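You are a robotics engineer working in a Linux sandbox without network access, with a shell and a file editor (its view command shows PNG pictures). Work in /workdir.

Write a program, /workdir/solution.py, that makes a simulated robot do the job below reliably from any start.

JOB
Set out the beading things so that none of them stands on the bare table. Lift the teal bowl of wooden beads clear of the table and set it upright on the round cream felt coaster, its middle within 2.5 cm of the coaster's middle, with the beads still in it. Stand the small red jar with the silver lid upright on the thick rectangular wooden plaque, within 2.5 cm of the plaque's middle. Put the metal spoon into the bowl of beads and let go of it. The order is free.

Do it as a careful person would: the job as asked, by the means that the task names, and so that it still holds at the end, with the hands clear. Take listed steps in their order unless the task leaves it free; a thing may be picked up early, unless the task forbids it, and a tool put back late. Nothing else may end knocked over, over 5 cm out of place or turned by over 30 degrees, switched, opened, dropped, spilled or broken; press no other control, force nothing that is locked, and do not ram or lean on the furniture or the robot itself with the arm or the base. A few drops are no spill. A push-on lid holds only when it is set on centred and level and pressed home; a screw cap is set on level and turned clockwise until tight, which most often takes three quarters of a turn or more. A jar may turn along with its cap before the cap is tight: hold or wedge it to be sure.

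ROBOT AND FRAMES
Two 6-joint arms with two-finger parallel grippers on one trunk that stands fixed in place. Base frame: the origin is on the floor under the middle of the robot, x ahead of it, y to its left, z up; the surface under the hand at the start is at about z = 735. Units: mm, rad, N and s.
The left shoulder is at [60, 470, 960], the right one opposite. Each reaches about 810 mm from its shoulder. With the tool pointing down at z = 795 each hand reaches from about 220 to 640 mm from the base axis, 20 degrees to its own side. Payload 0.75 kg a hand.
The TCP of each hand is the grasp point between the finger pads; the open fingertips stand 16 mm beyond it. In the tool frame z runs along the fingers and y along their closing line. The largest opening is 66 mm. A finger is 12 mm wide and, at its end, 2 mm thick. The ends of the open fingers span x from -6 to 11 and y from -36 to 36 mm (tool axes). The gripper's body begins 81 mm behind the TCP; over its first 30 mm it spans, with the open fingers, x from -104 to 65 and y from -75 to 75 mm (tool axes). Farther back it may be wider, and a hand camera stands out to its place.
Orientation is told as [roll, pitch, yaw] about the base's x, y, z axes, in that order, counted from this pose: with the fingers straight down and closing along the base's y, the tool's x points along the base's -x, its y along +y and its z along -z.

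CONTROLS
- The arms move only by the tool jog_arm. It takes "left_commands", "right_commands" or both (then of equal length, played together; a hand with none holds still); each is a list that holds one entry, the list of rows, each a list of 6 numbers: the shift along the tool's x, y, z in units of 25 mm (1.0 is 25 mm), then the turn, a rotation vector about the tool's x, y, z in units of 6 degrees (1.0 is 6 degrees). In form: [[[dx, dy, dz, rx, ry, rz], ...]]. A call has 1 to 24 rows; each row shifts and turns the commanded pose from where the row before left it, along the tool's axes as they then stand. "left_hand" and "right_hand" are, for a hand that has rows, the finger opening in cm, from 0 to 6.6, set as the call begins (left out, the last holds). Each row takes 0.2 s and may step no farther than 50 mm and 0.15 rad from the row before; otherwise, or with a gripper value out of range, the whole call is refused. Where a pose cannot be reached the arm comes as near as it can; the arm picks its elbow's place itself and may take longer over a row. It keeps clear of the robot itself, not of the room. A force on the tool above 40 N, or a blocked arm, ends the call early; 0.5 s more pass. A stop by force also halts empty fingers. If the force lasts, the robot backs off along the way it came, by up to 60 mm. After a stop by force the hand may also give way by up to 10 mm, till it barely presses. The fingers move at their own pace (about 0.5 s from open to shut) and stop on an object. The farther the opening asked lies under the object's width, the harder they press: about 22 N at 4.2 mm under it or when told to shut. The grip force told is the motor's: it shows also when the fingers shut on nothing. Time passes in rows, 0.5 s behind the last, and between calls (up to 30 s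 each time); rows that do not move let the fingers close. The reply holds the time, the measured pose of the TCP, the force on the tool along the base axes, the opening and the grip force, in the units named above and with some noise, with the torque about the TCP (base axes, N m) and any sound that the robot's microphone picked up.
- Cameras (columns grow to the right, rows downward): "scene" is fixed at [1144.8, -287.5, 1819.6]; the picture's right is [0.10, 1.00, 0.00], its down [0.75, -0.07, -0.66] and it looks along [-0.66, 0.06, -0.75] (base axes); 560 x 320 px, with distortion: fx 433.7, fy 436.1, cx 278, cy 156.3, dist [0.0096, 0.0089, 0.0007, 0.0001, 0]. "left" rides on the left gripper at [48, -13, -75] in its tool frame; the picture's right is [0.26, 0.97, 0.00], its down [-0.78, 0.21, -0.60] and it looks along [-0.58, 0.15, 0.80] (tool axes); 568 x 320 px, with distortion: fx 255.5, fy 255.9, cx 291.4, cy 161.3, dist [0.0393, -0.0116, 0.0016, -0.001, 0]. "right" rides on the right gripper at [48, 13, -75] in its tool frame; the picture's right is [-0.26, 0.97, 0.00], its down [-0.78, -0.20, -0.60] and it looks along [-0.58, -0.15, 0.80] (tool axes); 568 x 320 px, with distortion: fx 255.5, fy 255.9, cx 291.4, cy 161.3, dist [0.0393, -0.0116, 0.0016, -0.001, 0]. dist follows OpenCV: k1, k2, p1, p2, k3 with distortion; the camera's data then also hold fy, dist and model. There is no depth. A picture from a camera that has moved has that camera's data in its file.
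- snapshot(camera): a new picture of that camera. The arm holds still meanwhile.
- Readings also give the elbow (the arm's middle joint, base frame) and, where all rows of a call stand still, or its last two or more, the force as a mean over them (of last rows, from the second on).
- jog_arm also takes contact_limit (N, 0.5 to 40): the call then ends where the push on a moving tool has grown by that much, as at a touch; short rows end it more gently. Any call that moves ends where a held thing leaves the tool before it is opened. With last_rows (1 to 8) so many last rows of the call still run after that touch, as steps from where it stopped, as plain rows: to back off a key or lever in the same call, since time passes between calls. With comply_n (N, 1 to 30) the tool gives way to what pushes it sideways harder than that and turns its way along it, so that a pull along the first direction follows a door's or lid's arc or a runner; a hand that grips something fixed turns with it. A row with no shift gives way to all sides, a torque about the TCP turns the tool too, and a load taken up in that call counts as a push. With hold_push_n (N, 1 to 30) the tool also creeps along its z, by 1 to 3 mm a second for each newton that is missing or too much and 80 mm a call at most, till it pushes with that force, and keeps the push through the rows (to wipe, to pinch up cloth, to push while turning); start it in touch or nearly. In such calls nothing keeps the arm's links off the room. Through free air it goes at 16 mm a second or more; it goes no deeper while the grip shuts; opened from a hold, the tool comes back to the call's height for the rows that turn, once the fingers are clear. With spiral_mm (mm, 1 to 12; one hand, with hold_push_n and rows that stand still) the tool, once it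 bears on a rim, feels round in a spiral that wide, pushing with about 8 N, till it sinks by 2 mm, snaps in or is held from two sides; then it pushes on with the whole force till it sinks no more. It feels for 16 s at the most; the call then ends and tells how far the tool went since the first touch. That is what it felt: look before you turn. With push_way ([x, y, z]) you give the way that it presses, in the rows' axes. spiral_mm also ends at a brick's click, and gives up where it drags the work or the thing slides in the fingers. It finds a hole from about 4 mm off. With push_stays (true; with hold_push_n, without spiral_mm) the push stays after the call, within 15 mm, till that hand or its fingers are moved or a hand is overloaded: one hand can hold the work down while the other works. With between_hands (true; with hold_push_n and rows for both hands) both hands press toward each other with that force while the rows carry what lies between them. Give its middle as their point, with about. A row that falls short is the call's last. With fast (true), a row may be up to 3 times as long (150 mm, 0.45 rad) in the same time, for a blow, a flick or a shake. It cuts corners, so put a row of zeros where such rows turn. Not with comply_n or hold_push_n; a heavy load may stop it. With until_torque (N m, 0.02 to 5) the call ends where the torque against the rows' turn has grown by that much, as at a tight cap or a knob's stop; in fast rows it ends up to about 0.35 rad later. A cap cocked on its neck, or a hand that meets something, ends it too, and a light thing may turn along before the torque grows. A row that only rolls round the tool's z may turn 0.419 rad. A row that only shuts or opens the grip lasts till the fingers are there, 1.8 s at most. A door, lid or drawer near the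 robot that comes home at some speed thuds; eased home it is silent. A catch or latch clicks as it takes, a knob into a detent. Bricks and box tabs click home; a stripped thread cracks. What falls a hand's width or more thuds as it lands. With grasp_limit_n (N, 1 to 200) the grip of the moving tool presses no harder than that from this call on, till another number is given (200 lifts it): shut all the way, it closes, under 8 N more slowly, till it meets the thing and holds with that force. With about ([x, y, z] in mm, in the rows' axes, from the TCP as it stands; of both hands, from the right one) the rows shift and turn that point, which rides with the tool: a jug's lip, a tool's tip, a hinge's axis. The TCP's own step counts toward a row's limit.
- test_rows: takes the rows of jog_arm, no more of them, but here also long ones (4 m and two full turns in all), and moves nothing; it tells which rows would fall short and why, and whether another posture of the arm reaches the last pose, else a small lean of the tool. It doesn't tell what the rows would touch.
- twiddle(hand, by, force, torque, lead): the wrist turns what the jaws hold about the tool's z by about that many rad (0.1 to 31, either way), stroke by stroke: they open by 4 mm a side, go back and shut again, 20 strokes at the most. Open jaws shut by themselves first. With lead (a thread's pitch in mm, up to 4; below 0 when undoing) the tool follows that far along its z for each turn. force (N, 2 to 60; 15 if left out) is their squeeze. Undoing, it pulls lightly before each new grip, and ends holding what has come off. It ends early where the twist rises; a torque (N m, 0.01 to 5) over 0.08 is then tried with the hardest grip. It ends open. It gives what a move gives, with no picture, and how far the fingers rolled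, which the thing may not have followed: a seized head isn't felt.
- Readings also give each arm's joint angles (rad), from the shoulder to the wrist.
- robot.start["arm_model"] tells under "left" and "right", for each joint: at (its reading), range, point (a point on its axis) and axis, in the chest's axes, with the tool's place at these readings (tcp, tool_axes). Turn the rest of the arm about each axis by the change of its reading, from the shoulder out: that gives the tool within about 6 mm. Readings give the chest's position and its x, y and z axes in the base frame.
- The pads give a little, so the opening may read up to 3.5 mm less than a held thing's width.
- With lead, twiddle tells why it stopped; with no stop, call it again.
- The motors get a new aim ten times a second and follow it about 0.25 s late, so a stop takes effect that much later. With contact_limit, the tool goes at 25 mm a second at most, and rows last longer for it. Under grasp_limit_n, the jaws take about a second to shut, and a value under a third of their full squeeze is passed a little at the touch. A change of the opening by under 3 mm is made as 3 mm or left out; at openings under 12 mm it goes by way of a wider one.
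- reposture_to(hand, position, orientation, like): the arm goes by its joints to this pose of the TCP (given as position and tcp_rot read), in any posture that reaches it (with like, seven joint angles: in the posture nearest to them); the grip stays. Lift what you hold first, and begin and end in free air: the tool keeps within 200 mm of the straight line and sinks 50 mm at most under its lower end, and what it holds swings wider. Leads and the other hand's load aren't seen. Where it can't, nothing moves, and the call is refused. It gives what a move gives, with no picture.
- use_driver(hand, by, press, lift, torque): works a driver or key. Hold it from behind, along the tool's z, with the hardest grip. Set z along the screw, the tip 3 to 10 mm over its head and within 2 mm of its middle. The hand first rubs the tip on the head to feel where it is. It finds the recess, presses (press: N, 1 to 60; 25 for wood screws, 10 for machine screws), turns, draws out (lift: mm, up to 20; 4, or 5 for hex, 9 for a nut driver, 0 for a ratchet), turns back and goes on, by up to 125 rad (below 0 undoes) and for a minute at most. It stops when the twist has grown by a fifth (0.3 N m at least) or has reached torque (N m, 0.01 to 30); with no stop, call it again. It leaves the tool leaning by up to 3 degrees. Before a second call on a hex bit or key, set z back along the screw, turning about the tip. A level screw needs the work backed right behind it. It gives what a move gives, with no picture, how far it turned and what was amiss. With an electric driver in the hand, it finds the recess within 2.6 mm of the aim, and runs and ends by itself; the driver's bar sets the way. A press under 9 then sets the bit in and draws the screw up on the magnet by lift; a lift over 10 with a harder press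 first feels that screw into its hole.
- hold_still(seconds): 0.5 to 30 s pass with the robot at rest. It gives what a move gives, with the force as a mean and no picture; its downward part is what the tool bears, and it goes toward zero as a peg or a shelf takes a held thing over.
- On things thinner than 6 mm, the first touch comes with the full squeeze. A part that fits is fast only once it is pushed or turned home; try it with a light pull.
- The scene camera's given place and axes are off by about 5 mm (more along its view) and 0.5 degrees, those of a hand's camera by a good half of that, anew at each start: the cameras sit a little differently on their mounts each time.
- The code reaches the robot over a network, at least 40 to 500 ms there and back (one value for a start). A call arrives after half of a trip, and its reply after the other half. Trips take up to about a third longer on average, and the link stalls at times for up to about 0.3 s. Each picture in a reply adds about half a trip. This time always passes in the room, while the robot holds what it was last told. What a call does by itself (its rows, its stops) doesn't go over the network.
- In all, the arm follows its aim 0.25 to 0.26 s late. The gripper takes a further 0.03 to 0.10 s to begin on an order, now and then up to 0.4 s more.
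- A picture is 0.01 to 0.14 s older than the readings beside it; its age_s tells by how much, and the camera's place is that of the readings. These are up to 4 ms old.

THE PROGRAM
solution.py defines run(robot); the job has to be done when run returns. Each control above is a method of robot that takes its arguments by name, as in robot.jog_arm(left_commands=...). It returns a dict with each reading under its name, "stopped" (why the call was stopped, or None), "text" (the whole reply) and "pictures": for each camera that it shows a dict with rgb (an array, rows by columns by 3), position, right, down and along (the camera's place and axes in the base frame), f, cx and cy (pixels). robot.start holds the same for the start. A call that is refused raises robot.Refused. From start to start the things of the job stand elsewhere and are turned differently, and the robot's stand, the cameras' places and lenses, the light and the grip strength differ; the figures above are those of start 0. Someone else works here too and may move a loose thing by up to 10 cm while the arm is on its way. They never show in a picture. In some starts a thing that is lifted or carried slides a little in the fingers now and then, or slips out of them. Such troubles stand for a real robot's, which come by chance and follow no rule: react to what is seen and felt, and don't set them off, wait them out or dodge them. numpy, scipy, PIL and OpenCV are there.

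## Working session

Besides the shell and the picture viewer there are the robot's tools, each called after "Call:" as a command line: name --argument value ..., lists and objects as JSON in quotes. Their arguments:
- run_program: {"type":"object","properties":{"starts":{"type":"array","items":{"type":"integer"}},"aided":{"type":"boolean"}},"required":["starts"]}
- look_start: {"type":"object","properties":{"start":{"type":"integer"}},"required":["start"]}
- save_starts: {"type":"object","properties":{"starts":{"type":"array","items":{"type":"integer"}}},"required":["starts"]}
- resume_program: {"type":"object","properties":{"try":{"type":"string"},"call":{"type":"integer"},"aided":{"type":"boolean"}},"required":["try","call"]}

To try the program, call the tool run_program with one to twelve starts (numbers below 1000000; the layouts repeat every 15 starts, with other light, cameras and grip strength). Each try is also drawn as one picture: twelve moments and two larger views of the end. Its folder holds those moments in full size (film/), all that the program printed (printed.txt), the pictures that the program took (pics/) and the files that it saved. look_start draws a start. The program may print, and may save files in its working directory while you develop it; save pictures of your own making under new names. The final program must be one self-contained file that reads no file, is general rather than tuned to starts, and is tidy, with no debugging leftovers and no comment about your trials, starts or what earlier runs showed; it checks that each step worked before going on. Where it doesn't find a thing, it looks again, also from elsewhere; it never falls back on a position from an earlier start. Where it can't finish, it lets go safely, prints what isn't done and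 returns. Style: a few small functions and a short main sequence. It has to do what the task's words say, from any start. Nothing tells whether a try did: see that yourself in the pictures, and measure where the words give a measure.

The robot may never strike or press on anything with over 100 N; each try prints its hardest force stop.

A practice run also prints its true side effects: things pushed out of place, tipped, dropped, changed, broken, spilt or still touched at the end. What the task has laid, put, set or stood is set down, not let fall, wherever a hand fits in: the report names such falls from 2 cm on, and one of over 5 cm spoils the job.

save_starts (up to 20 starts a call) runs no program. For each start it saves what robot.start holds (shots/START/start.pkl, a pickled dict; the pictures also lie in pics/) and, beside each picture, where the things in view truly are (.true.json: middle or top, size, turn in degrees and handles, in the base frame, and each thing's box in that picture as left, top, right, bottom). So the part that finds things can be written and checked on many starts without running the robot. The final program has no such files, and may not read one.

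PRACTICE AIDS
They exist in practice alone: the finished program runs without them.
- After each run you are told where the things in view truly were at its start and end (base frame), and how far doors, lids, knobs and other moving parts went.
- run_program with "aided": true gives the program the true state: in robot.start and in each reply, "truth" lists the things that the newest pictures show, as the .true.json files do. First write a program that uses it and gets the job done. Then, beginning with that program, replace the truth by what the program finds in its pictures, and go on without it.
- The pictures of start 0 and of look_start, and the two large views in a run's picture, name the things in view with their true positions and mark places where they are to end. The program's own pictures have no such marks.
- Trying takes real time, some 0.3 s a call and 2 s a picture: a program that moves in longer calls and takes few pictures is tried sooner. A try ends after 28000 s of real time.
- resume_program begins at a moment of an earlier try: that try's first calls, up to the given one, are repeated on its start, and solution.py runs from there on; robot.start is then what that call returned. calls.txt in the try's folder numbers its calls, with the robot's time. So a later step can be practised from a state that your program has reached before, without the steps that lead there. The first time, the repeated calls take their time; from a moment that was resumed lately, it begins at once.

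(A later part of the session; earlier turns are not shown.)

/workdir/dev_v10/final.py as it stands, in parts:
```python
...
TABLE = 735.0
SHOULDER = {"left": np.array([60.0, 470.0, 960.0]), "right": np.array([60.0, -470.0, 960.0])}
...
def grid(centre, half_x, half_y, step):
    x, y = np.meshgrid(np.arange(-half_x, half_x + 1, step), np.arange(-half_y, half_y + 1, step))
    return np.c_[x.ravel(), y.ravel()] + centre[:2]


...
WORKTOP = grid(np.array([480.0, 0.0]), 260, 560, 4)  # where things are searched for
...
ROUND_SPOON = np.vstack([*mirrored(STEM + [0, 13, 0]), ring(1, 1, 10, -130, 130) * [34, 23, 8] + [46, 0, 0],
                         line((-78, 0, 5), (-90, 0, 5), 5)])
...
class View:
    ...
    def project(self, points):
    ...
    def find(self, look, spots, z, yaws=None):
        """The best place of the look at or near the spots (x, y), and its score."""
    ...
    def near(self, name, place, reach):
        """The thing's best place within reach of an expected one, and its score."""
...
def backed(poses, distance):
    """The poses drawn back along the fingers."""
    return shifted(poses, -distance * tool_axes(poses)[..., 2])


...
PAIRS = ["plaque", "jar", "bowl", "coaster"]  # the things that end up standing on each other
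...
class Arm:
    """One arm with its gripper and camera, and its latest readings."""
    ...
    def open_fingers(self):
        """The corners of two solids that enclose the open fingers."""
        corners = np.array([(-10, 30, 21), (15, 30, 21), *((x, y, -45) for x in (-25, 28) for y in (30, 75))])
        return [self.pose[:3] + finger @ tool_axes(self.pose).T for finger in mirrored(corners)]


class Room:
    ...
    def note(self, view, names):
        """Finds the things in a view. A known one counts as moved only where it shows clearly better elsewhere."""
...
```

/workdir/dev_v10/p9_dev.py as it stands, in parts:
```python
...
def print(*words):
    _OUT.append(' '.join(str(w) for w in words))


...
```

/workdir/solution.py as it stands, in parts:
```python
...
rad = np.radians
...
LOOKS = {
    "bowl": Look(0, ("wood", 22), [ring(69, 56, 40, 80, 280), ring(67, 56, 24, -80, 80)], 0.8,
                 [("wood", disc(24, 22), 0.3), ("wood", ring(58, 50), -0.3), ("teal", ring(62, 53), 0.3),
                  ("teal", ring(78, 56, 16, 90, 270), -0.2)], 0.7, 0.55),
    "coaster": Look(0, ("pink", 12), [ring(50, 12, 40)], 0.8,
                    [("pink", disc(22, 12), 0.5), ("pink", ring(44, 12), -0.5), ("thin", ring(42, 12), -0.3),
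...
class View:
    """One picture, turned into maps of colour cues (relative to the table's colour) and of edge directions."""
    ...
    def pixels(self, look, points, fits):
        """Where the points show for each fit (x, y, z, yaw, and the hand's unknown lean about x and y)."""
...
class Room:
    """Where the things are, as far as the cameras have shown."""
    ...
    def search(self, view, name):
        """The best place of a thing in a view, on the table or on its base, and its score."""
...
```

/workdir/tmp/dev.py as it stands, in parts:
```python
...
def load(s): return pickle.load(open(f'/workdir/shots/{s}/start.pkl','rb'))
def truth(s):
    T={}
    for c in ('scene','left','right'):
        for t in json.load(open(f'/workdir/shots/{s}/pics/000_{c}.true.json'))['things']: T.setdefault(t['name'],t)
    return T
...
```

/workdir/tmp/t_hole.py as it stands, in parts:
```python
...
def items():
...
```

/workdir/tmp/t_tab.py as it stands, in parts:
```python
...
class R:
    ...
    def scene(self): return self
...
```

View /workdir/runs/045_start175/film.png

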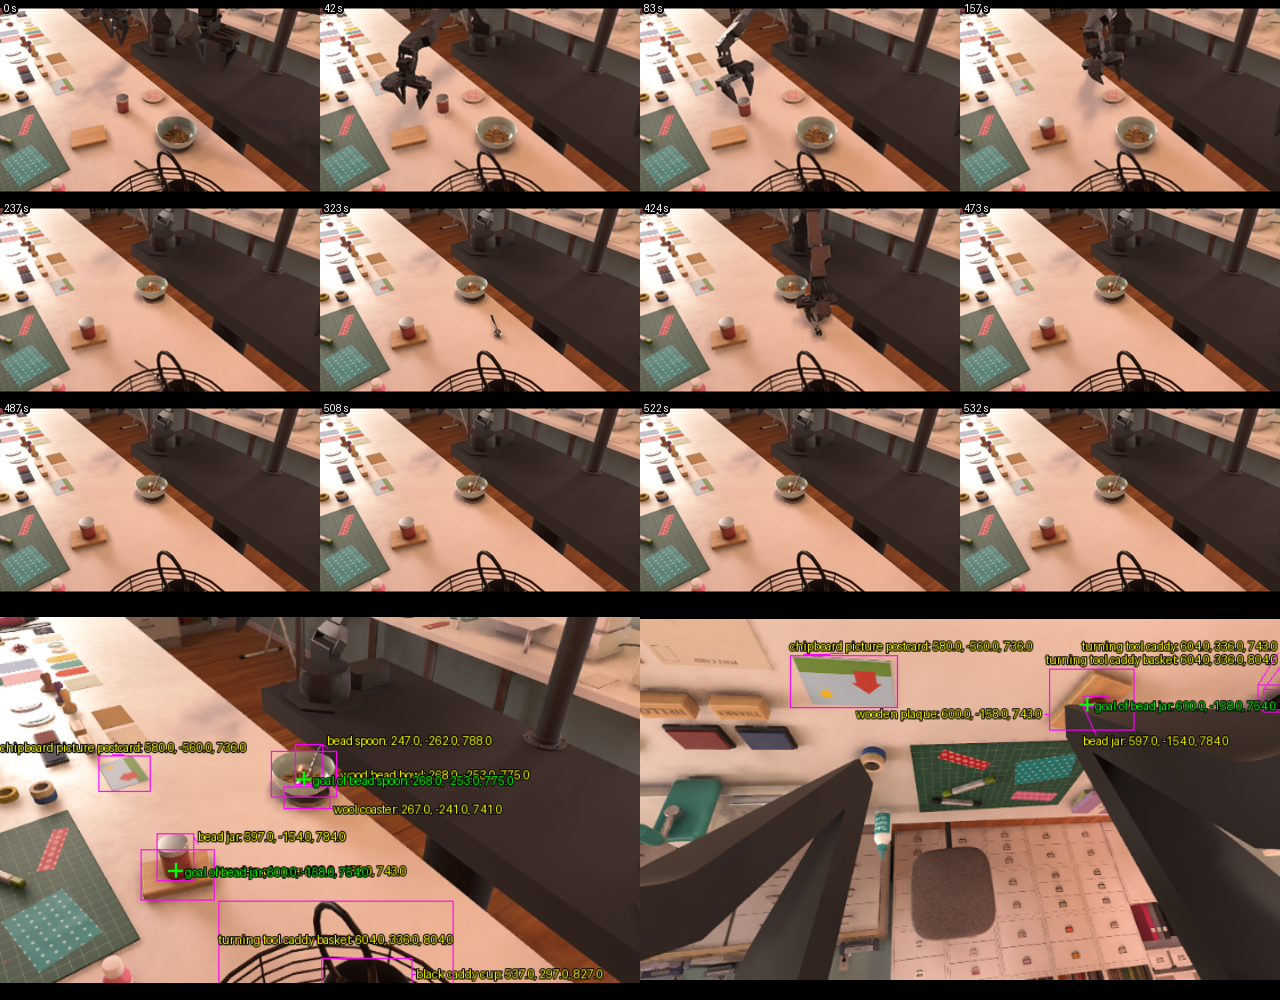

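```bash
cd /workdir && ls runs/045_start175/pics | grep png | tr '\n' ' ' && ls runs/045_start175/film && tail -100 runs/045_start175/calls.txt | tr '\n' ';' && cat tmp/h_chk.py
```

```text
000_left.png 000_right.png 000_scene.png 006_scene.png 007_scene.png 008_left.png 012_scene.png 013_left.png 019_right.png 023_right.png 026_right.png 036_scene.png 039_right.png 043_right.png 046_right.png 082_scene.png 124_right.png 127_scene.png 129_right.png 133_right.png 136_right.png 175_scene.png 212_right.png 216_scene.png 218_left.png 220_left.png 255_scene.png 304_scene.png 307_right.png 309_right.png 313_right.png 356_scene.png 359_right.png 361_right.png 364_right.png 406_scene.png 437_scene.png 438_scene.png 439_scene.png 440_scene.png 441_scene.png 442_scene.png 443_scene.png 444_scene.png 445_scene.png 446_scene.png 447_scene.png 448_scene.png 449_scene.png 450_scene.png 451_scene.png 452_scene.png 453_scene.png 454_scene.png 455_scene.png 00_0s.png
01_42s.png
02_83s.png
03_157s.png
04_237s.png
05_323s.png
06_424s.png
07_473s.png
08_487s.png
09_508s.png
10_522s.png
11_532s.png
316 375.4 s jog_arm;317 379.9 s jog_arm;318 381.7 s jog_arm;319 381.8 s snapshot;320 388.3 s jog_arm;321 392.1 s jog_arm;322 392.2 s snapshot;323 396.3 s jog_arm;324 396.4 s snapshot;325 398.3 s jog_arm;326 399.1 s jog_arm;327 399.2 s snapshot;328 401.1 s jog_arm;329 402.1 s jog_arm;330 402.9 s jog_arm;331 403.7 s jog_arm;332 404.5 s jog_arm;333 405.3 s jog_arm;334 406.1 s jog_arm;335 406.9 s jog_arm;336 407.7 s jog_arm;337 408.6 s jog_arm;338 409.4 s jog_arm;339 410.2 s jog_arm;340 411.0 s jog_arm;341 411.8 s jog_arm;342 412.6 s jog_arm;343 413.4 s jog_arm;344 414.2 s jog_arm;345 415.0 s jog_arm;346 415.8 s jog_arm;347 416.6 s jog_arm;348 417.4 s jog_arm;349 418.2 s jog_arm;350 419.0 s jog_arm;351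 419.8 s jog_arm;352 420.7 s jog_arm;353 421.5 s jog_arm;354 422.3 s jog_arm;355 423.1 s jog_arm;356 423.9 s jog_arm;357 424.7 s jog_arm;358 425.5 s jog_arm;359 427.1 s jog_arm;360 427.9 s jog_arm;361 429.5 s jog_arm;362 431.1 s jog_arm;363 432.3 s jog_arm;364 436.2 s jog_arm;365 437.0 s jog_arm;366 437.9 s jog_arm;367 438.0 s snapshot;368 439.1 s jog_arm;369 439.9 s jog_arm;370 440.7 s jog_arm;371 441.5 s jog_arm;372 442.3 s jog_arm;373 443.1 s jog_arm;374 443.9 s jog_arm;375 444.8 s jog_arm;376 445.6 s jog_arm;377 446.4 s jog_arm;378 447.2 s jog_arm;379 448.0 s jog_arm;380 448.8 s jog_arm;381 449.6 s jog_arm;382 450.4 s jog_arm;383 451.2 s jog_arm;384 452.9 s jog_arm;385 453.7 s jog_arm;386 454.5 s jog_arm;387 455.3 s jog_arm;388 456.1 s jog_arm;389 456.9 s jog_arm;390 457.7 s jog_arm;391 458.5 s jog_arm;392 459.3 s jog_arm;393 460.1 s jog_arm;394 464.0 s jog_arm;395 467.8 s jog_arm;396 469.4 s jog_arm;397 469.5 s snapshot;398 473.0 s snapshot;399 476.7 s snapshot;400 480.1 s snapshot;401 483.7 s snapshot;402 487.4 s snapshot;403 490.8 s snapshot;404 494.3 s snapshot;405 497.9 s snapshot;406 501.2 s snapshot;407 504.4 s snapshot;408 507.9 s snapshot;409 511.2 s snapshot;410 515.0 s snapshot;411 518.5 s snapshot;412 522.0 s snapshot;413 525.4 s snapshot;414 528.6 s snapshot;415 532.1 s snapshot;from h_prep import *
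from h_eval import D
class A: 
    open_fingers=Arm.open_fingers
def ev(o):
    v=view(o); a=A(); a.pose=o['pose']; return v.blanked(a.open_fingers()).handle_on(o['seen'])[1] if o['seen'] is not None else 0
if __name__=='__main__':
    R=Pool(2).map(ev,D); print(np.sort([r for o,r in zip(D,R) if o['inside']])[:5].round(2),np.sort([r for o,r in zip(D,R) if not o['inside']])[-5:].round(2))
```

```bash
cd /workdir && cat tmp/pv.py | head -40; cat tmp/h_prep.py | head -60; cat tmp/ed.py; ls tmp | tr '\n' ' '
```

```text
import sys,glob,json,os
from dev import *
def pics(run):
    d=glob.glob(f'/workdir/runs/{run}')[0]; M=json.load(open(d+'/pics.json')); F=[f for f in sorted(glob.glob(d+'/pics/*.png')) if not os.path.basename(f).startswith('000')]
    out={}; F=F[-len(M):]
    for m,f in zip(M,F):
        assert m['camera'] in f
        c={k:(np.array(v) if isinstance(v,list) else v) for k,v in json.load(open(f[:-4]+'.json')).items()}; m['pic']=c; m['file']=f; out[m['n']]=m
    return out
def rgb(m): m['pic']['rgb']=np.ascontiguousarray(cv2.imread(m['file'])[:,:,::-1]); return m['pic']
if __name__=='__main__':
    ims=[]; k=float(sys.argv[1])
    for a in sys.argv[2:]:
        r,ns=a.split(':'); P=pics(r)
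        for n in ns.split(','):
            im=cv2.resize(rgb(P[int(n)])['rgb'],None,fx=k,fy=k,interpolation=cv2.INTER_AREA); cv2.putText(im,f'{r} {n}',(3,14),0,.5,(255,255,0),1); ims.append(im)
    grid(ims,int(1420//ims[0].shape[1]))
import sys,glob,json,os,pickle,re
from multiprocessing import Pool
exec(''.join(open(f'/workdir/dev/{p}.py').read() for p in ('p0_head','p1_vision','p2_plan','p3_job')))
def view(o):
    return View({**o['pic'],'rgb':np.ascontiguousarray(cv2.imread(o['file'])[:,:,::-1])},backed(o['pose'],-16)[:3])
def one(o):
    v=view(o); p,s=v.near('bowl',np.r_[o['bowl'][:2],o['bowl'][2]-28,0],36); o['seen']=p; o['score']=s; return o
if __name__=='__main__':
    cv2.setNumThreads(1)
    D=pickle.load(open('h_data.pkl','rb'))
    # the picture of the failed try
    f='/workdir/runs/039_start161/pics/263_left.png'; c={k:(np.array(v) if isinstance(v,list) else v) for k,v in json.load(open(f[:-4]+'.json')).items()}
    A=np.array([[0.26,0.97,0],[-0.78,0.21,-0.6],[-0.58,0.15,0.8]]); R=Rotation.from_matrix(np.array([c['right'],c['down'],c['along']]).T@A).as_matrix()
    y,r,p=Rotation.from_matrix(R*[-1,1,-1]).as_euler('ZXY')
    D.append(dict(file=f,pic=c,pose=np.r_[c['position']-R@[48,-13,-75],r,p,y],bowl=[316,-135,775],spoon=None,yaw=0,inside=False,kind='fail',line=''))
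    D=Pool(2).map(one,D); pickle.dump(D,open('h_data2.pkl','wb'))
    P=[o for o in D if o['inside']]
    print(sorted(round(o['score'],2) for o in P))
    ims=[]
    for o in P:
        v=view(o); u=v.project(o['seen'][:3]+[0,0,45]); im=cv2.getRectSubPix(v.camera['rgb'],(260,260),(float(u[0]),float(u[1]))); im=cv2.resize(im,(176,176),interpolation=cv2.INTER_AREA)
        cv2.putText(im,o['line'].split()[-1][:4],(3,12),0,.4,(255,255,0),1); ims.append(im[:,:,::-1])
    cv2.imwrite('m.png',np.vstack([np.hstack(ims[i:i+8]) for i in range(0,40,8)]))
V,P,J,D=[f'/workdir/dev/{p}.py' for p in ('p1_vision','p2_plan','p3_job','p9_dev')]
def sub(f,a,b,n=1):
    s=open(f).read(); assert s.count(a)>=1,(f,a); assert n==0 or s.count(a)==n,(f,a,s.count(a)); open(f,'w').write(s.replace(a,b))
a.py after.txt before.txt crop.py dev.py ed.py exp_lib.py h_chk.py h_data.pkl h_data.py h_data2.pkl h_eval.py h_prep.py h_res.pkl h_show.py lg.py m.png m0.png m1.png m2.png mc.npy mc.pkl mont.py mont2.py o.txt p1_a.py p1_b.py p1_c.py pv.py sm.py t_154.py t_bare.py t_cad.py t_cad2.py t_cad3.py t_cad4.py t_dbg.py t_dbg2.py t_dec.py t_edge.py t_edge2.py t_err.py t_fall.py t_far.py t_far2.py t_ff.py t_fit.py t_fmc.py t_h.py t_hand.py t_hid.py t_hole.py t_loc.py t_loc2.py t_look.py t_mask.py t_mask2.py t_mc.py t_note.py t_note2.py t_out.py t_plan.py t_plan2.py t_plan3.py t_plan4.py t_plan5.py t_plan6.py t_rel.py t_stem.py t_tab.py t_under.py t_via.py t_vis.py v.py v1.py 
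```

```bash
cd /workdir && cat > tmp/s175.py <<'EOF'
import sys, json, numpy as np, cv2
sys.path.insert(0,'/workdir')
from solution import *
from PIL import Image
def pic(path):
    d=json.load(open(path.replace('.png','.json')))
    p={k:(np.array(v) if isinstance(v,list) else v) for k,v in d.items()}
    p['rgb']=np.array(Image.open(path).convert('RGB'))
    return p
class R: pass
r=R(); 
for n in ['437','438','445','455']:
    p=pic(f'runs/045_start175/pics/{n}_scene.png')
    room=Room.__new__(Room); room.places={}; room.refuted={k:[] for k in LOOKS}; room.setbacks=2; room.offset=np.zeros(4)
    v=View(p)
    room.places={'caddy':np.array([604,336,735,0.]),'plaque':np.array([600,-158,735,rad(-15)]),'jar':np.array([597,-154,751,0.]),'bowl':np.array([268,-253,747,0.]),'coaster':np.array([267,-241,735,0.])}
    pl,sc=room.search(v,'spoon'); print(n,pl,sc)
    im=cv2.resize(p['rgb'],None,fx=2,fy=2,interpolation=cv2.INTER_CUBIC)
    for o in LOOKS['spoon'].outlines:
        px=v.pixels(LOOKS['spoon'],o,np.r_[pl,0,0][None])[0]
        for u,w in px: cv2.circle(im,(int(2*u),int(2*w)),1,(0,255,0),-1)
    if n=='437': Image.fromarray(im).save('tmp/s175.png')
EOF
python tmp/s175.py
```

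```text
437 [757.55271645 -58.19688331 735.           3.19601953] 0.9249115586280823
438 [757.52350744 -58.21246031 735.           3.19653717] 0.9253829717636108
445 [757.58259912 -58.2077131  735.           3.19615951] 0.9268721342086792
455 [757.603873   -58.22561507 735.           3.19607316] 0.9255461692810059
```

View /workdir/tmp/s175.png

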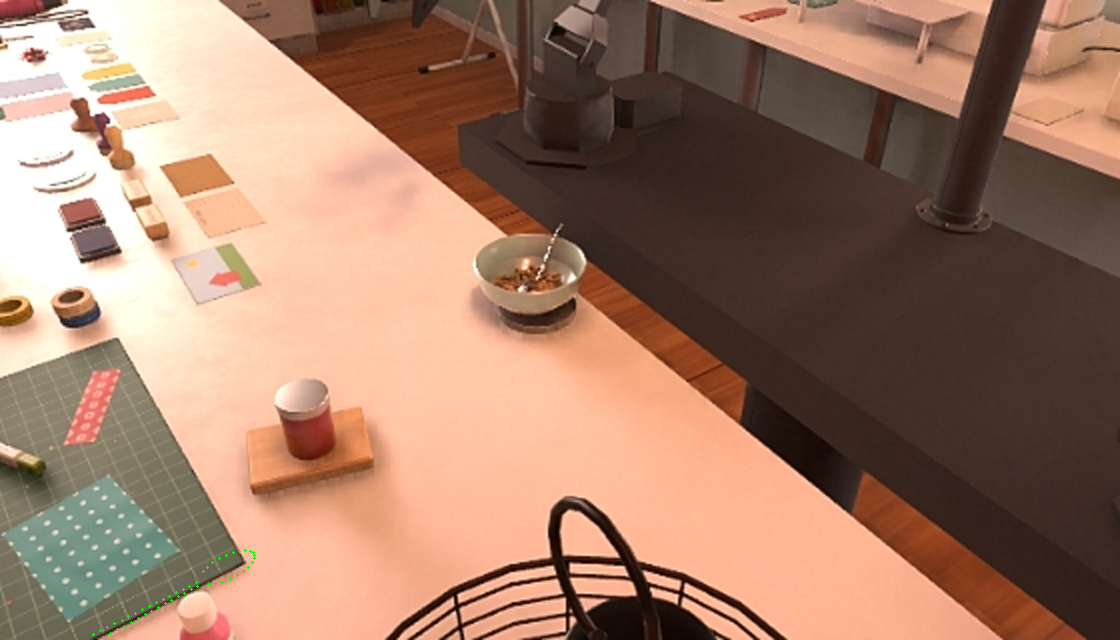

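```bash
cd /workdir && nproc && ls shots | wc -l && ls shots | tr '\n' ' ' && ls shots/0 shots/0/pics && cat shots/0/pics/*scene.true.json | head -c 1500; echo; ls runs | tr '\n' ' '; cat tmp/dev.py; cat tmp/t_note.py | head -50
```

```text
2
76
0 1 10 11 12 13 14 15 154 16 17 18 19 2 20 21 22 23 24 25 26 27 28 29 3 30 31 32 33 34 35 36 37 38 39 4 40 41 42 43 44 45 46 47 48 49 5 50 51 52 53 54 55 56 57 58 59 6 60 61 62 63 64 65 66 67 68 69 7 70 71 72 73 74 8 9 shots/0:
pics
start.pkl

shots/0/pics:
000_left.json
000_left.png
000_left.true.json
000_right.json
000_right.png
000_right.true.json
000_scene.json
000_scene.png
000_scene.true.json
{"time_s": 0.0, "things": [{"name": "wood bead bowl", "centre": [299.0, -23.0, 763.0], "size": [140.0, 136.0, 56.0], "yaw": 97.0, "tilt": 0, "foot_top_z": [735.0, 791.0], "box": [308, 148, 354, 186]}, {"name": "wool coaster", "centre": [448.0, -294.0, 741.0], "size": [100.0, 100.0, 12.0], "yaw": 2.0, "tilt": 0, "foot_top_z": [735.0, 747.0], "box": [230, 205, 264, 236]}, {"name": "bead jar", "centre": [460.0, -418.0, 768.0], "size": [52.0, 52.0, 66.0], "yaw": 44.0, "tilt": 0, "foot_top_z": [735.0, 801.0], "box": [193, 208, 213, 236]}, {"name": "wooden plaque", "centre": [547.0, -147.0, 743.0], "size": [120.0, 85.0, 16.0], "yaw": -171.0, "tilt": 0, "foot_top_z": [735.0, 751.0], "box": [281, 225, 322, 270]}, {"name": "bead spoon", "centre": [424.0, -110.0, 742.0], "size": [140.0, 29.0, 14.0], "yaw": -96.0, "tilt": 0, "foot_top_z": [735.0, 749.0], "handles": [[426.0, -91.0, 742.0]], "box": [285, 204, 331, 212]}, {"name": "black caddy cup", "centre": [537.0, 197.0, 827.0], "size": [104.0, 101.0, 135.0], "yaw": -90.0, "tilt": 0, "foot_top_z": [759.0, 894.0], "box": [407, 187, 456, 240]}, {"name": "felt pen", "centre": [535.0, 282.0, 860.0],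 "size": [13.0, 13.0, 195.0], "yaw": -90.0, "tilt": 8, "foot_top_z": [763.0, 958.0], "box": [459, 181, 473, 214]}, {"name": "felt pen", "centre": [587.0, 273.0, 860.0], "size": [13.0, 13.0, 195.0], "yaw": -90.0, "tilt": 8, "foot_top_z": [763.0, 958.0], "box": [466, 204, 479, 222]}, {"name": "black caddy cup", "centre": [643.0, 168.0, 827.0], "siz
002_start0 006_start0 007_start0 008_start0 008_start1 008_start6 009_start0 009_start1 009_start2 010_start0 010_start2 010_start8 011_start10 011_start14 011_start3 011_start4 011_start5 011_start7 012_start14 012_start22 012_start3 012_start4 013_start14 013_start3 013_start49 013_start5 013_start58 013_start8 014_start14 014_start26 014_start49 014_start5 014_start7 014_start8 015_start14 016_start14 017_start14 018_start26 019_start14 020_start26 021_start26 022_start26 023_start26 024_start100 024_start101 024_start102 024_start103 024_start104 024_start105 024_start106 024_start107 025_start102 025_start104 025_start106 025_start107 026_start104 027_start104 028_start0 028_start3 028_start5 028_start7 028_start8 029_start108 029_start109 029_start110 029_start111 029_start112 029_start113 029_start114 029_start115 030_start120 030_start121 030_start122 030_start123 030_start124 030_start125 030_start126 030_start127 031_start124 031_start125 031_start127 032_start116 032_start117 032_start118 032_start119 032_start124 032_start125 032_start127 032_start142 033_start108 033_start115 033_start119 033_start128 033_start129 033_start130 033_start131 033_start134 034_start150 034_start151 034_start152 034_start153 034_start154 034_start155 034_start156 034_start157 036_start154 037_start154 038_start109 038_start117 038_start118 038_start125 038_start126 038_start131 038_start154 038_start155 039_start158 039_start159 039_start160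 039_start161 039_start162 039_start163 039_start164 039_start165 040_start161 041_start161 042_start161 043_start157 043_start160 043_start161 043_start163 043_start164 044_start166 044_start167 044_start168 044_start169 044_start170 044_start171 044_start172 044_start173 045_start174 045_start175 045_start176 045_start177 045_start178 045_start179 045_start180 import pickle, numpy as np, cv2, json, sys
from scipy.spatial.transform import Rotation as Rot
def load(s): return pickle.load(open(f'/workdir/shots/{s}/start.pkl','rb'))
def truth(s):
    T={}
    for c in ('scene','left','right'):
        for t in json.load(open(f'/workdir/shots/{s}/pics/000_{c}.true.json'))['things']: T.setdefault(t['name'],t)
    return T
def proj(c,P):
    P=np.asarray(P,float); d=P-c['position']
    z=d@c['along']; x=d@c['right']/z; y=d@c['down']/z
    k1,k2,p1,p2,k3=c['dist']; r=x*x+y*y; g=1+r*(k1+r*(k2+r*k3))
    return np.stack([c['cx']+c['f']*(x*g+2*p1*x*y+p2*(r+2*x*x)),c['cy']+c['fy']*(y*g+p1*(r+2*y*y)+2*p2*x*y)],-1)
def outlines(T):
    a=np.linspace(0,2*np.pi,60); out=[]
    def circ(c,r,z): return np.c_[c[0]+r*np.cos(a),c[1]+r*np.sin(a),z+0*a]
    def rect(t,z):
        y=np.radians(t['yaw']); u=np.array([np.cos(y),np.sin(y)])*t['size'][0]/2; v=np.array([-np.sin(y),np.cos(y)])*t['size'][1]/2
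        c=np.array(t['centre'][:2]); return np.array([list(c+i*u+j*v)+[z] for i,j in ((1,1),(1,-1),(-1,-1),(-1,1),(1,1))])
    for n,t in T.items():
        if n=='wood bead bowl': out.append(circ(t['centre'],69,t['foot_top_z'][1]))
        if n=='wool coaster': out.append(circ(t['centre'],50,t['foot_top_z'][1]))
        if n=='bead jar': out+= [circ(t['centre'],26,z) for z in t['foot_top_z']]
        if n=='wooden plaque': out.append(rect(t,751))
        if n=='bead spoon': out.append(rect(t,t['centre'][2]))
        if 'basket' in n: out+= [circ(t['centre'],170,873)]
    return out
def draw(c,curves,k=1,col=(0,255,0)):
    im=cv2.resize(c['rgb'],None,fx=k,fy=k,interpolation=cv2.INTER_CUBIC)
    for P in curves:
        if ((P-c['position'])@c['along']).min()<20: continue
        uv=(proj(c,P)+.5)*k-.5
        if np.abs(uv).max()<3000: cv2.polylines(im,[(uv*16).round().astype(np.int32)],False,col,1,cv2.LINE_AA,4)
    return im
def grid(ims,n,path='/workdir/tmp/m.png'):
    h=max(i.shape[0] for i in ims); w=max(i.shape[1] for i in ims)
    ims=[np.pad(i,((0,h-i.shape[0]),(0,w-i.shape[1]),(0,0))) for i in ims]
    while len(ims)%n: ims.append(ims[0]*0)
    cv2.imwrite(path,np.vstack([np.hstack(ims[i:i+n]) for i in range(0,len(ims),n)])[:,:,::-1])
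from t_loc2 import true_places
from dev import load
import cv2,sys
exec(''.join(open(f'/workdir/dev/{p}.py').read() for p in ('p0_head','p1_vision','p2_plan','p3_job')))
log=lambda *a:None
from multiprocessing import Pool
class R: pass
NAMES=['caddy',*SET_OUT,'spoon']
def one(s):
    r=R(); r.start=load(s); P=true_places(s); room=Room(r); v=room.scene; out={}
    global WORKTOP; W=WORKTOP
    for n in NAMES:
        WORKTOP=W[np.hypot(*(W-P[n][:2]).T)>(60 if n not in('spoon','caddy') else 100)]
        f2,s2=room.search(v,n); WORKTOP=W
        f,sc=room.search(v,n)
        if sc>LOOKS[n].least: room.places[n]=f
        out[n]=(*((f-P[n])[:2] if f is not None else (99,99)),sc,s2,*(f2[:2] if f2 is not None else (0,0)))
    return out
if __name__=='__main__':
    S=list(range(75)); cv2.setNumThreads(1); Rs=Pool(2).map(one,S)
    for n in NAMES:
        A=np.array([r[n] for r in Rs]); e=np.hypot(A[:,0],A[:,1])
        print(n,LOOKS[n].least,'low',[(S[i],round(float(A[i,2]),2),int(e[i])) for i in np.argsort(A[:,2])[:9]],'med',np.median(A[:,2]).round(2))
        print('   false',[(S[i],round(float(A[i,3]),2),A[i,4:].round().astype(int).tolist()) for i in np.argsort(-A[:,3])[:6]],'bad',[(S[i],int(e[i])) for i in np.where((e>32)&(A[:,2]>LOOKS[n].least))[0]])
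```

```bash
cd /workdir/tmp && cat > t_mat.py <<'EOF'
import sys,glob,json,pickle
from dev import load, truth
import cv2
exec(''.join(open(f'/workdir/dev/{p}.py').read() for p in ('p0_head','p1_vision','p2_plan','p3_job')))
log=lambda *a,**k:None
from multiprocessing import Pool
BASE=LOOKS['spoon']
VAR={'now':BASE,'teal.5':BASE._replace(patches=BASE.patches+[('teal',ROUND_SPOON,-0.5)]),'teal1':BASE._replace(patches=BASE.patches+[('teal',ROUND_SPOON,-1.0)]),
     'dark.5':BASE._replace(patches=BASE.patches+[('dark',ROUND_SPOON,-0.5)])}
class R: pass
def pic(f):
    c={k:(np.array(v) if isinstance(v,list) else v) for k,v in json.load(open(f[:-4]+'.json')).items()}
    c['rgb']=np.ascontiguousarray(cv2.imread(f)[:,:,::-1]); return c
def room_for(p):
    room=Room.__new__(Room); room.places={}; room.refuted={k:[] for k in LOOKS}; room.setbacks=0; room.offset=np.zeros(4)
    room.scene=View(p); room.note(room.scene,['caddy',*PAIRS]); return room
def one(a):
    global WORKTOP
    W=WORKTOP; out={}
    if isinstance(a,int):
        room=room_for(load(a)['pictures']['scene']); t=truth(a).get('bead spoon'); sp=np.r_[t['centre'][:2],735,rad(t['yaw'])] if t else None
    else:
        room=room_for(pic(a)); sp=None
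    for k,l in VAR.items():
        LOOKS['spoon']=l
        if sp is not None: WORKTOP=W[np.hypot(*(W-sp[:2]).T)>100]
        f,s=room.search(room.scene,'spoon'); WORKTOP=W
        ts=room.scene.near('spoon',sp,18)[1] if sp is not None else np.nan
        out[k]=(s,ts,*(f[:2] if f is not None else (0,0)))
    LOOKS['spoon']=BASE
    return out
if __name__=='__main__':
    cv2.setNumThreads(1)
    S=list(range(75))+[sorted(glob.glob(d+'/pics/*scene.png'))[-1] for p in ('030','034','039','044','045') for d in sorted(glob.glob(f'/workdir/runs/{p}_*'))]
    Rs=Pool(2).map(one,S); pickle.dump((S,Rs),open('mat.pkl','wb'))
    nm=lambda s:s if isinstance(s,int) else s.split('/')[3]
    for k in VAR:
        A=np.array([r[k] for r in Rs])
        print(k,'false',[(nm(S[i]),round(float(A[i,0]),2),A[i,2:].round().astype(int).tolist()) for i in np.argsort(-A[:,0])[:14]])
        print('   true',[(nm(S[i]),round(float(A[i,1]),2)) for i in np.argsort(A[:,1])[:16]],np.nanmedian(A[:,1]).round(2))
EOF
time python t_mat.py
```

```text
now false [(25, 1.09, [454, 172]), ('045_start180', 1.07, [381, -45]), (49, 1.04, [430, 202]), ('034_start154', 1.02, [503, 172]), (69, 1.0, [542, 207]), ('034_start157', 1.0, [451, 263]), (29, 1.0, [420, 135]), (52, 0.99, [497, 179]), ('045_start175', 0.96, [406, 121]), (48, 0.93, [533, 202]), (50, 0.92, [599, 424]), (54, 0.91, [438, 315]), ('039_start164', 0.91, [430, 119]), ('030_start126', 0.9, [587, 222])]
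   true [(44, 0.95), (26, 0.96), (11, 0.97), (23, 1.02), (53, 1.02), (73, 1.02), (2, 1.03), (36, 1.05), (7, 1.07), (55, 1.08), (8, 1.11), (18, 1.11), (24, 1.13), (38, 1.13), (37, 1.14), (17, 1.14)] 1.25
teal.5 false [(25, 1.09, [454, 172]), ('034_start154', 1.02, [503, 172]), (69, 1.0, [542, 207]), ('034_start157', 1.0, [451, 263]), (29, 1.0, [420, 135]), (52, 0.99, [497, 179]), (49, 0.97, [430, 202]), ('045_start180', 0.96, [385, -41]), ('045_start175', 0.96, [406, 121]), (48, 0.93, [533, 202]), (50, 0.92, [599, 424]), (54, 0.91, [438, 315]), ('039_start164', 0.91, [430, 119]), ('030_start126', 0.9, [587, 222])]
   true [(26, 0.94), (44, 0.95), (11, 0.95), (23, 1.0), (53, 1.02), (73, 1.02), (2, 1.03), (36, 1.04), (7, 1.07), (50, 1.08), (55, 1.08), (8, 1.11), (18, 1.11), (24, 1.13), (17, 1.13), (37, 1.13)] 1.25
teal1 false [(25, 1.09, [454, 172]), ('034_start154', 1.02, [503, 172]), (69, 1.0, [542, 207]), ('034_start157', 1.0, [451, 263]), (29, 1.0, [420, 135]), (52, 0.99, [497, 179]), ('045_start175', 0.96, [406, 121]), (48, 0.93, [533, 202]), (50, 0.91, [599, 424]), (54, 0.91, [438, 315]), ('039_start164', 0.91, [430, 119]), (49, 0.9, [430, 201]), ('030_start126', 0.9, [586, 222]), ('045_start180', 0.89, [385, -41])]
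   true [(26, 0.93), (11, 0.94), (44, 0.95), (23, 0.98), (50, 1.0), (53, 1.01), (73, 1.02), (2, 1.03), (36, 1.04), (7, 1.07), (55, 1.08), (4, 1.09), (8, 1.11), (18, 1.11), (17, 1.12), (37, 1.12)] 1.25
dark.5 false [(25, 1.06, [453, 172]), (69, 0.99, [542, 207]), ('034_start154', 0.98, [502, 171]), (52, 0.97, [498, 180]), (29, 0.93, [420, 135]), (48, 0.9, [532, 201]), (54, 0.9, [437, 315]), ('034_start157', 0.89, [446, 274]), (49, 0.87, [431, 202]), ('045_start175', 0.86, [406, 121]), (50, 0.86, [659, 492]), (21, 0.82, [560, 84]), ('039_start158', 0.82, [511, -172]), (73, 0.82, [621, -538])]
   true [(26, 0.88), (44, 0.95), (11, 0.97), (73, 0.99), (23, 1.02), (53, 1.02), (2, 1.03), (36, 1.04), (8, 1.06), (7, 1.07), (55, 1.08), (64, 1.1), (49, 1.1), (18, 1.11), (50, 1.11), (24, 1.13)] 1.24
real	7m0.383s
user	13m24.471s
sys	0m3.638s
```

```bash
cd /workdir/tmp && python - <<'EOF'
import pickle,numpy as np
S,Rs=pickle.load(open('mat.pkl','rb'))
nm=lambda s:s if isinstance(s,int) else s.split('/')[3]
for k in Rs[0]:
    A=np.array([r[k] for r in Rs]); I=[i for i in np.argsort(-A[:,0]) if A[i,3]<40 or (A[i,2]>700 and A[i,3]<150)]
    print(k,[(nm(S[i]),round(float(A[i,0]),2),A[i,2:].round().astype(int).tolist()) for i in I[:16]])
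EOF
cd /workdir && sed -i "s/^for n in \['437','438','445','455'\]:/LOOKS['spoon']=LOOKS['spoon']._replace(patches=LOOKS['spoon'].patches+[('teal',ROUND_SPOON,-float(sys.argv[1]))])\nfor n in ['437']:/" tmp/s175.py && python tmp/s175.py 0.5 && python tmp/s175.py 1.0
```

```text
now [('045_start180', 1.07, [381, -45]), (73, 0.86, [621, -539]), ('039_start158', 0.85, [511, -172]), (32, 0.83, [520, -479]), (16, 0.77, [708, -324]), (26, 0.75, [597, -569]), (22, 0.72, [419, -81]), (68, 0.71, [401, 11]), (61, 0.7, [211, -161]), ('044_start169', 0.7, [696, -539]), (64, 0.7, [350, -179]), (10, 0.7, [729, -527]), (74, 0.69, [719, -533]), (59, 0.69, [727, -533]), (12, 0.69, [716, -515]), ('039_start162', 0.68, [437, -225])]
teal.5 [('045_start180', 0.96, [385, -41]), ('039_start158', 0.83, [511, -172]), (32, 0.82, [582, -582]), (16, 0.75, [708, -324]), (26, 0.73, [220, -551]), (22, 0.72, [419, -81]), (73, 0.7, [620, -540]), (61, 0.7, [211, -161]), (64, 0.7, [349, -184]), ('044_start166', 0.68, [210, -72]), ('039_start162', 0.67, [437, -225]), ('045_start178', 0.66, [319, 24]), (41, 0.65, [249, -256]), (6, 0.64, [393, -74]), ('034_start152', 0.63, [366, -148]), ('044_start170', 0.63, [422, -284])]
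teal1 [('045_start180', 0.89, [385, -41]), (32, 0.82, [582, -582]), ('039_start158', 0.81, [511, -172]), (16, 0.73, [708, -324]), (26, 0.73, [221, -551]), (22, 0.72, [419, -81]), (61, 0.7, [211, -161]), (64, 0.69, [349, -184]), ('044_start166', 0.68, [210, -72]), ('039_start162', 0.67, [437, -225]), ('045_start178', 0.65, [319, 24]), (6, 0.64, [393, -74]), ('034_start152', 0.63, [387, -202]), ('044_start170', 0.62, [422, -284]), (12, 0.62, [418, -268]), (7, 0.61, [436, 33])]
dark.5 [('039_start158', 0.82, [511, -172]), (73, 0.82, [621, -538]), ('045_start180', 0.81, [384, -45]), (16, 0.76, [708, -324]), (26, 0.75, [597, -569]), (32, 0.72, [725, 50]), (22, 0.71, [419, -81]), (68, 0.7, [401, 11]), ('044_start169', 0.69, [695, -540]), (64, 0.69, [350, -180]), (10, 0.67, [717, -563]), ('039_start162', 0.66, [438, -225]), (74, 0.66, [718, -534]), ('045_start178', 0.66, [319, 24]), (14, 0.66, [701, -537]), (59, 0.66, [705, -548])]
437 [757.56372957 -58.13281252 735.           3.19468154] 0.7220302820205688
437 [ 7.33027812e+02 -5.95650541e+01  7.35000000e+02  3.14248038e-02] 0.4978734850883484
```

```bash
cd /workdir/tmp && ls ../runs/045_start180/pics | grep png | tr '\n' ' ' && cat > t_mat2.py <<'EOF'
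from t_mat import *
ims=[]
for run,sp in (('045_start180',(381,-45)),('039_start158',(511,-172))):
    F=sorted(glob.glob(f'/workdir/runs/{run}/pics/*scene.png'))
    for f in F[-2:]:
        p=pic(f); v=View(p); pl,s=v.find(BASE,grid(np.array(sp,float),12,12,4),TABLE); print(f,pl,s)
        im=cv2.resize(p['rgb'],None,fx=1.25,fy=1.25,interpolation=cv2.INTER_CUBIC)
        if pl is not None:
          for u,w in v.pixels(BASE,ROUND_SPOON,np.r_[pl,0,0][None])[0]: cv2.circle(im,(int(1.25*u),int(1.25*w)),1,(0,255,0),-1)
        ims.append(im)
cv2.imwrite('m.png',np.vstack([np.hstack(ims[:2]),np.hstack(ims[2:])])[:,:,::-1])
EOF
python t_mat2.py
```

```text
000_left.png 000_right.png 000_scene.png 006_scene.png 007_scene.png 008_left.png 012_scene.png 013_left.png 019_right.png 024_right.png 027_right.png 061_scene.png 103_right.png 106_scene.png 108_right.png 113_right.png 117_right.png 155_scene.png 194_right.png 197_scene.png 199_right.png 203_right.png 206_right.png 242_scene.png 275_scene.png 277_right.png 280_right.png 284_scene.png 286_right.png /workdir/runs/045_start180/pics/275_scene.png [385.39264124 -19.97087379 735.           4.54692012] 1.0984652042388916
/workdir/runs/045_start180/pics/284_scene.png [380.6560328  -44.68258141 735.           4.52786722] 1.0681192874908447
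/workdir/runs/039_start158/pics/335_scene.png [ 511.14250869 -172.15449204  735.            5.29500901] 0.8584296703338623
/workdir/runs/039_start158/pics/370_scene.png [ 511.29529353 -172.23121069  735.            5.29415491] 0.852961540222168
```

View /workdir/tmp/m.png

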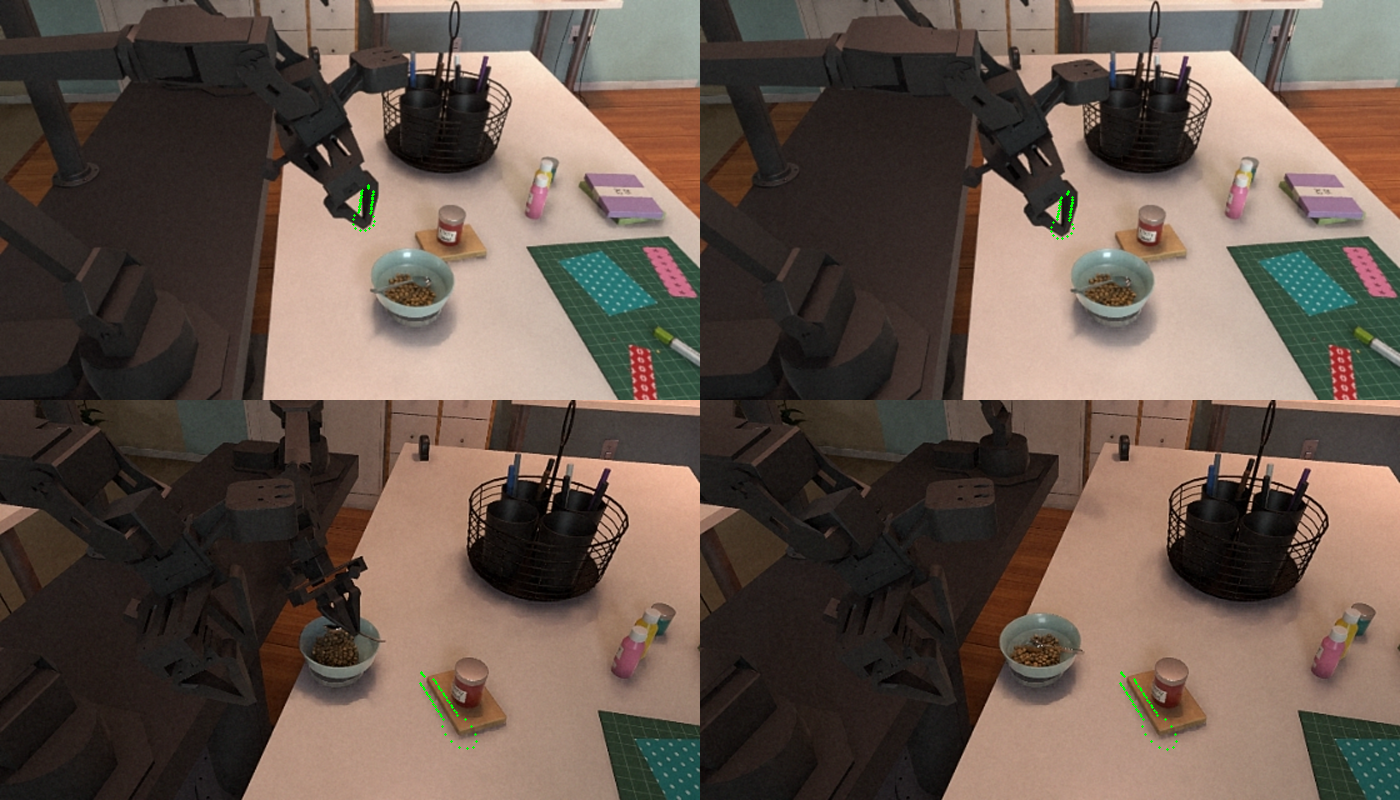

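```bash
cd /workdir/tmp && cat > t_fb.py <<'EOF'
from t_mat import *
ims=[]
for s in (0,1,3,8,15,30,45,60,22,37,52,13):
    r=R(); r.start=load(s); v=View(r.start['pictures']['scene']); im=v.camera['rgb']
    im=np.clip(255*(im/255.)**0.7,0,255).astype(np.uint8)
    for side in SHOULDER:
        a=Arm(r,side); c=v.project(backed(a.pose,15)[:3])
        if not (0<c[0]<560 and 0<c[1]<320): continue
        big=cv2.resize(im,None,fx=2,fy=2,interpolation=cv2.INTER_CUBIC)
        for f in a.open_fingers(): cv2.polylines(big,[cv2.convexHull((2*v.project(f)).astype(np.int32))],True,(0,255,0),1)
        ims.append(cv2.getRectSubPix(big,(230,230),(float(2*c[0]),float(2*c[1]))))
while len(ims)%6: ims.append(ims[0]*0)
cv2.imwrite('m.png',np.vstack([np.hstack(ims[i:i+6]) for i in range(0,len(ims),6)])[:,:,::-1])
EOF
python t_fb.py; cat ../dev/p9_dev.py | head -90
```

```text
# ---- development hooks
import json, time as _time
_LOG, _TRUTH, _PICS = [], {}, []
_NM = {'wood bead bowl': 'bowl', 'bead jar': 'jar', 'wool coaster': 'coaster', 'wooden plaque': 'plaque', 'bead spoon': 'spoon', 'turning tool caddy basket': 'caddy'}
np.set_printoptions(precision=2, suppress=True, linewidth=250)


_OUT, _print = [], print


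def print(*words):
    _OUT.append(' '.join(str(w) for w in words))


def log(*words):
    extra = ''
    words = [w.replace('fallen jar', 'Fjar') if isinstance(w, str) else w for w in words]
    _TRUTH.update({'Fjar': _TRUTH['jar']} if 'jar' in _TRUTH else {})
    if words[0] in ('sight', 'search', 'trace') and words[2] is not None and words[1] in _TRUTH:
        t = _TRUTH[words[1]]
        extra = f" err {np.round(words[2][:2] - t['centre'][:2], 1)} z {words[2][2] - t.get('foot_top_z', [735])[0]:.1f} tyaw {t.get('yaw')}"
    print(*words, extra)


class _Proxy:
    def __init__(self, robot):
        self._robot, self.start, self.Refused, self.n, self.last = robot, robot.start, robot.Refused, 0, robot.start
        if 'scene' not in (robot.start.get('pictures') or {}):
            self.start = {**robot.start, 'pictures': robot.snapshot(camera='scene')['pictures']}
        self._see(robot.start)

    def _see(self, reply):
        for t in reply.get('truth') or []:
            if t['name'] in _NM:
                n = _NM[t['name']]
                old = _TRUTH.get(n)
                if old and np.hypot(*np.subtract(t['centre'], old['centre'])[:2]) > 25 and not any(
                        self.last.get(s + '_grip_force', 0) > 8 or reply.get(s + '_grip_force', 0) > 8 for s in ('left', 'right')):
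                    print('MOVED', n, old['centre'], t['centre'], old.get('yaw'), t.get('yaw'))
                _TRUTH[n] = t
        return reply

    def snapshot(self, camera):
        self.n += 1
        reply = self._see(self._robot.snapshot(camera=camera))
        _PICS.append(dict(n=self.n, camera=camera, truth=dict(_TRUTH), seen=[_NM[t['name']] for t in reply.get('truth') or [] if t['name'] in _NM],
                          reading={k: v for k, v in self.last.items() if k.endswith(('position', 'tcp_rot', 'width', 'grip_force'))}))
        print(f"#{self.n} snap {camera}", {k: (*[int(x) for x in v['centre']], v.get('tilt')) for k, v in _TRUTH.items() if k not in ('caddy', 'Fjar')} if camera == 'scene' else '')
        return reply

    def jog_arm(self, **kw):
        self.n += 1
        reply = self.last = self._see(self._robot.jog_arm(**kw))
        s = 'left' if 'left_commands' in kw else 'right'
        held = ''
        if reply[s + '_grip_force'] > 8:
            p = np.array(reply[s + '_position'])
            near = min((k for k in ('jar', 'bowl', 'spoon') if k in _TRUTH), key=lambda k: np.linalg.norm(_TRUTH[k]['centre'] - p), default=None)
            if near:
                R = Rotation.from_euler('xyz', reply[s + '_tcp_rot']).as_matrix() * [-1, 1, -1]
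                held = f"HELD {near} {np.round(R.T @ (_TRUTH[near]['centre'] - p))} tilt {_TRUTH[near].get('tilt')}"
        sound = [f'{k}={v}' for k, v in reply.items() if 'sound' in k or 'hear' in k]
        print(f"  #{self.n} {s[0]} t{reply['clock']} n{len(kw[s + '_commands'][0])}", reply[s + '_position'], np.degrees(reply[s + '_tcp_rot']).round().astype(int),
              'F', reply[s + '_wrist_force'], 'w', reply[s + '_grip_width'], reply[s + '_grip_force'], held, *sound, 'STOP ' + reply['stopped'] if reply['stopped'] else '')
        return reply


_run = run
_init = Room.__init__


def _seeded(self, robot):
    _init(self, robot)
    if robot.start.get('clock', 0) > 5 and _SEED:
        robot.snapshot('scene')
        for n, z in (('jar', 751), ('plaque', 735), ('bowl', 747), ('coaster', 735)):
            self.places[n] = np.r_[_TRUTH[n]['centre'][:2], z, rad(_TRUTH[n].get('yaw', 0))]


_SEED = True
Room.__init__ = _seeded


def run(robot):
    try:
        _run(_Proxy(robot))
    finally:
        json.dump(_PICS, open('pics.json', 'w'), default=lambda o: np.asarray(o).tolist())
```

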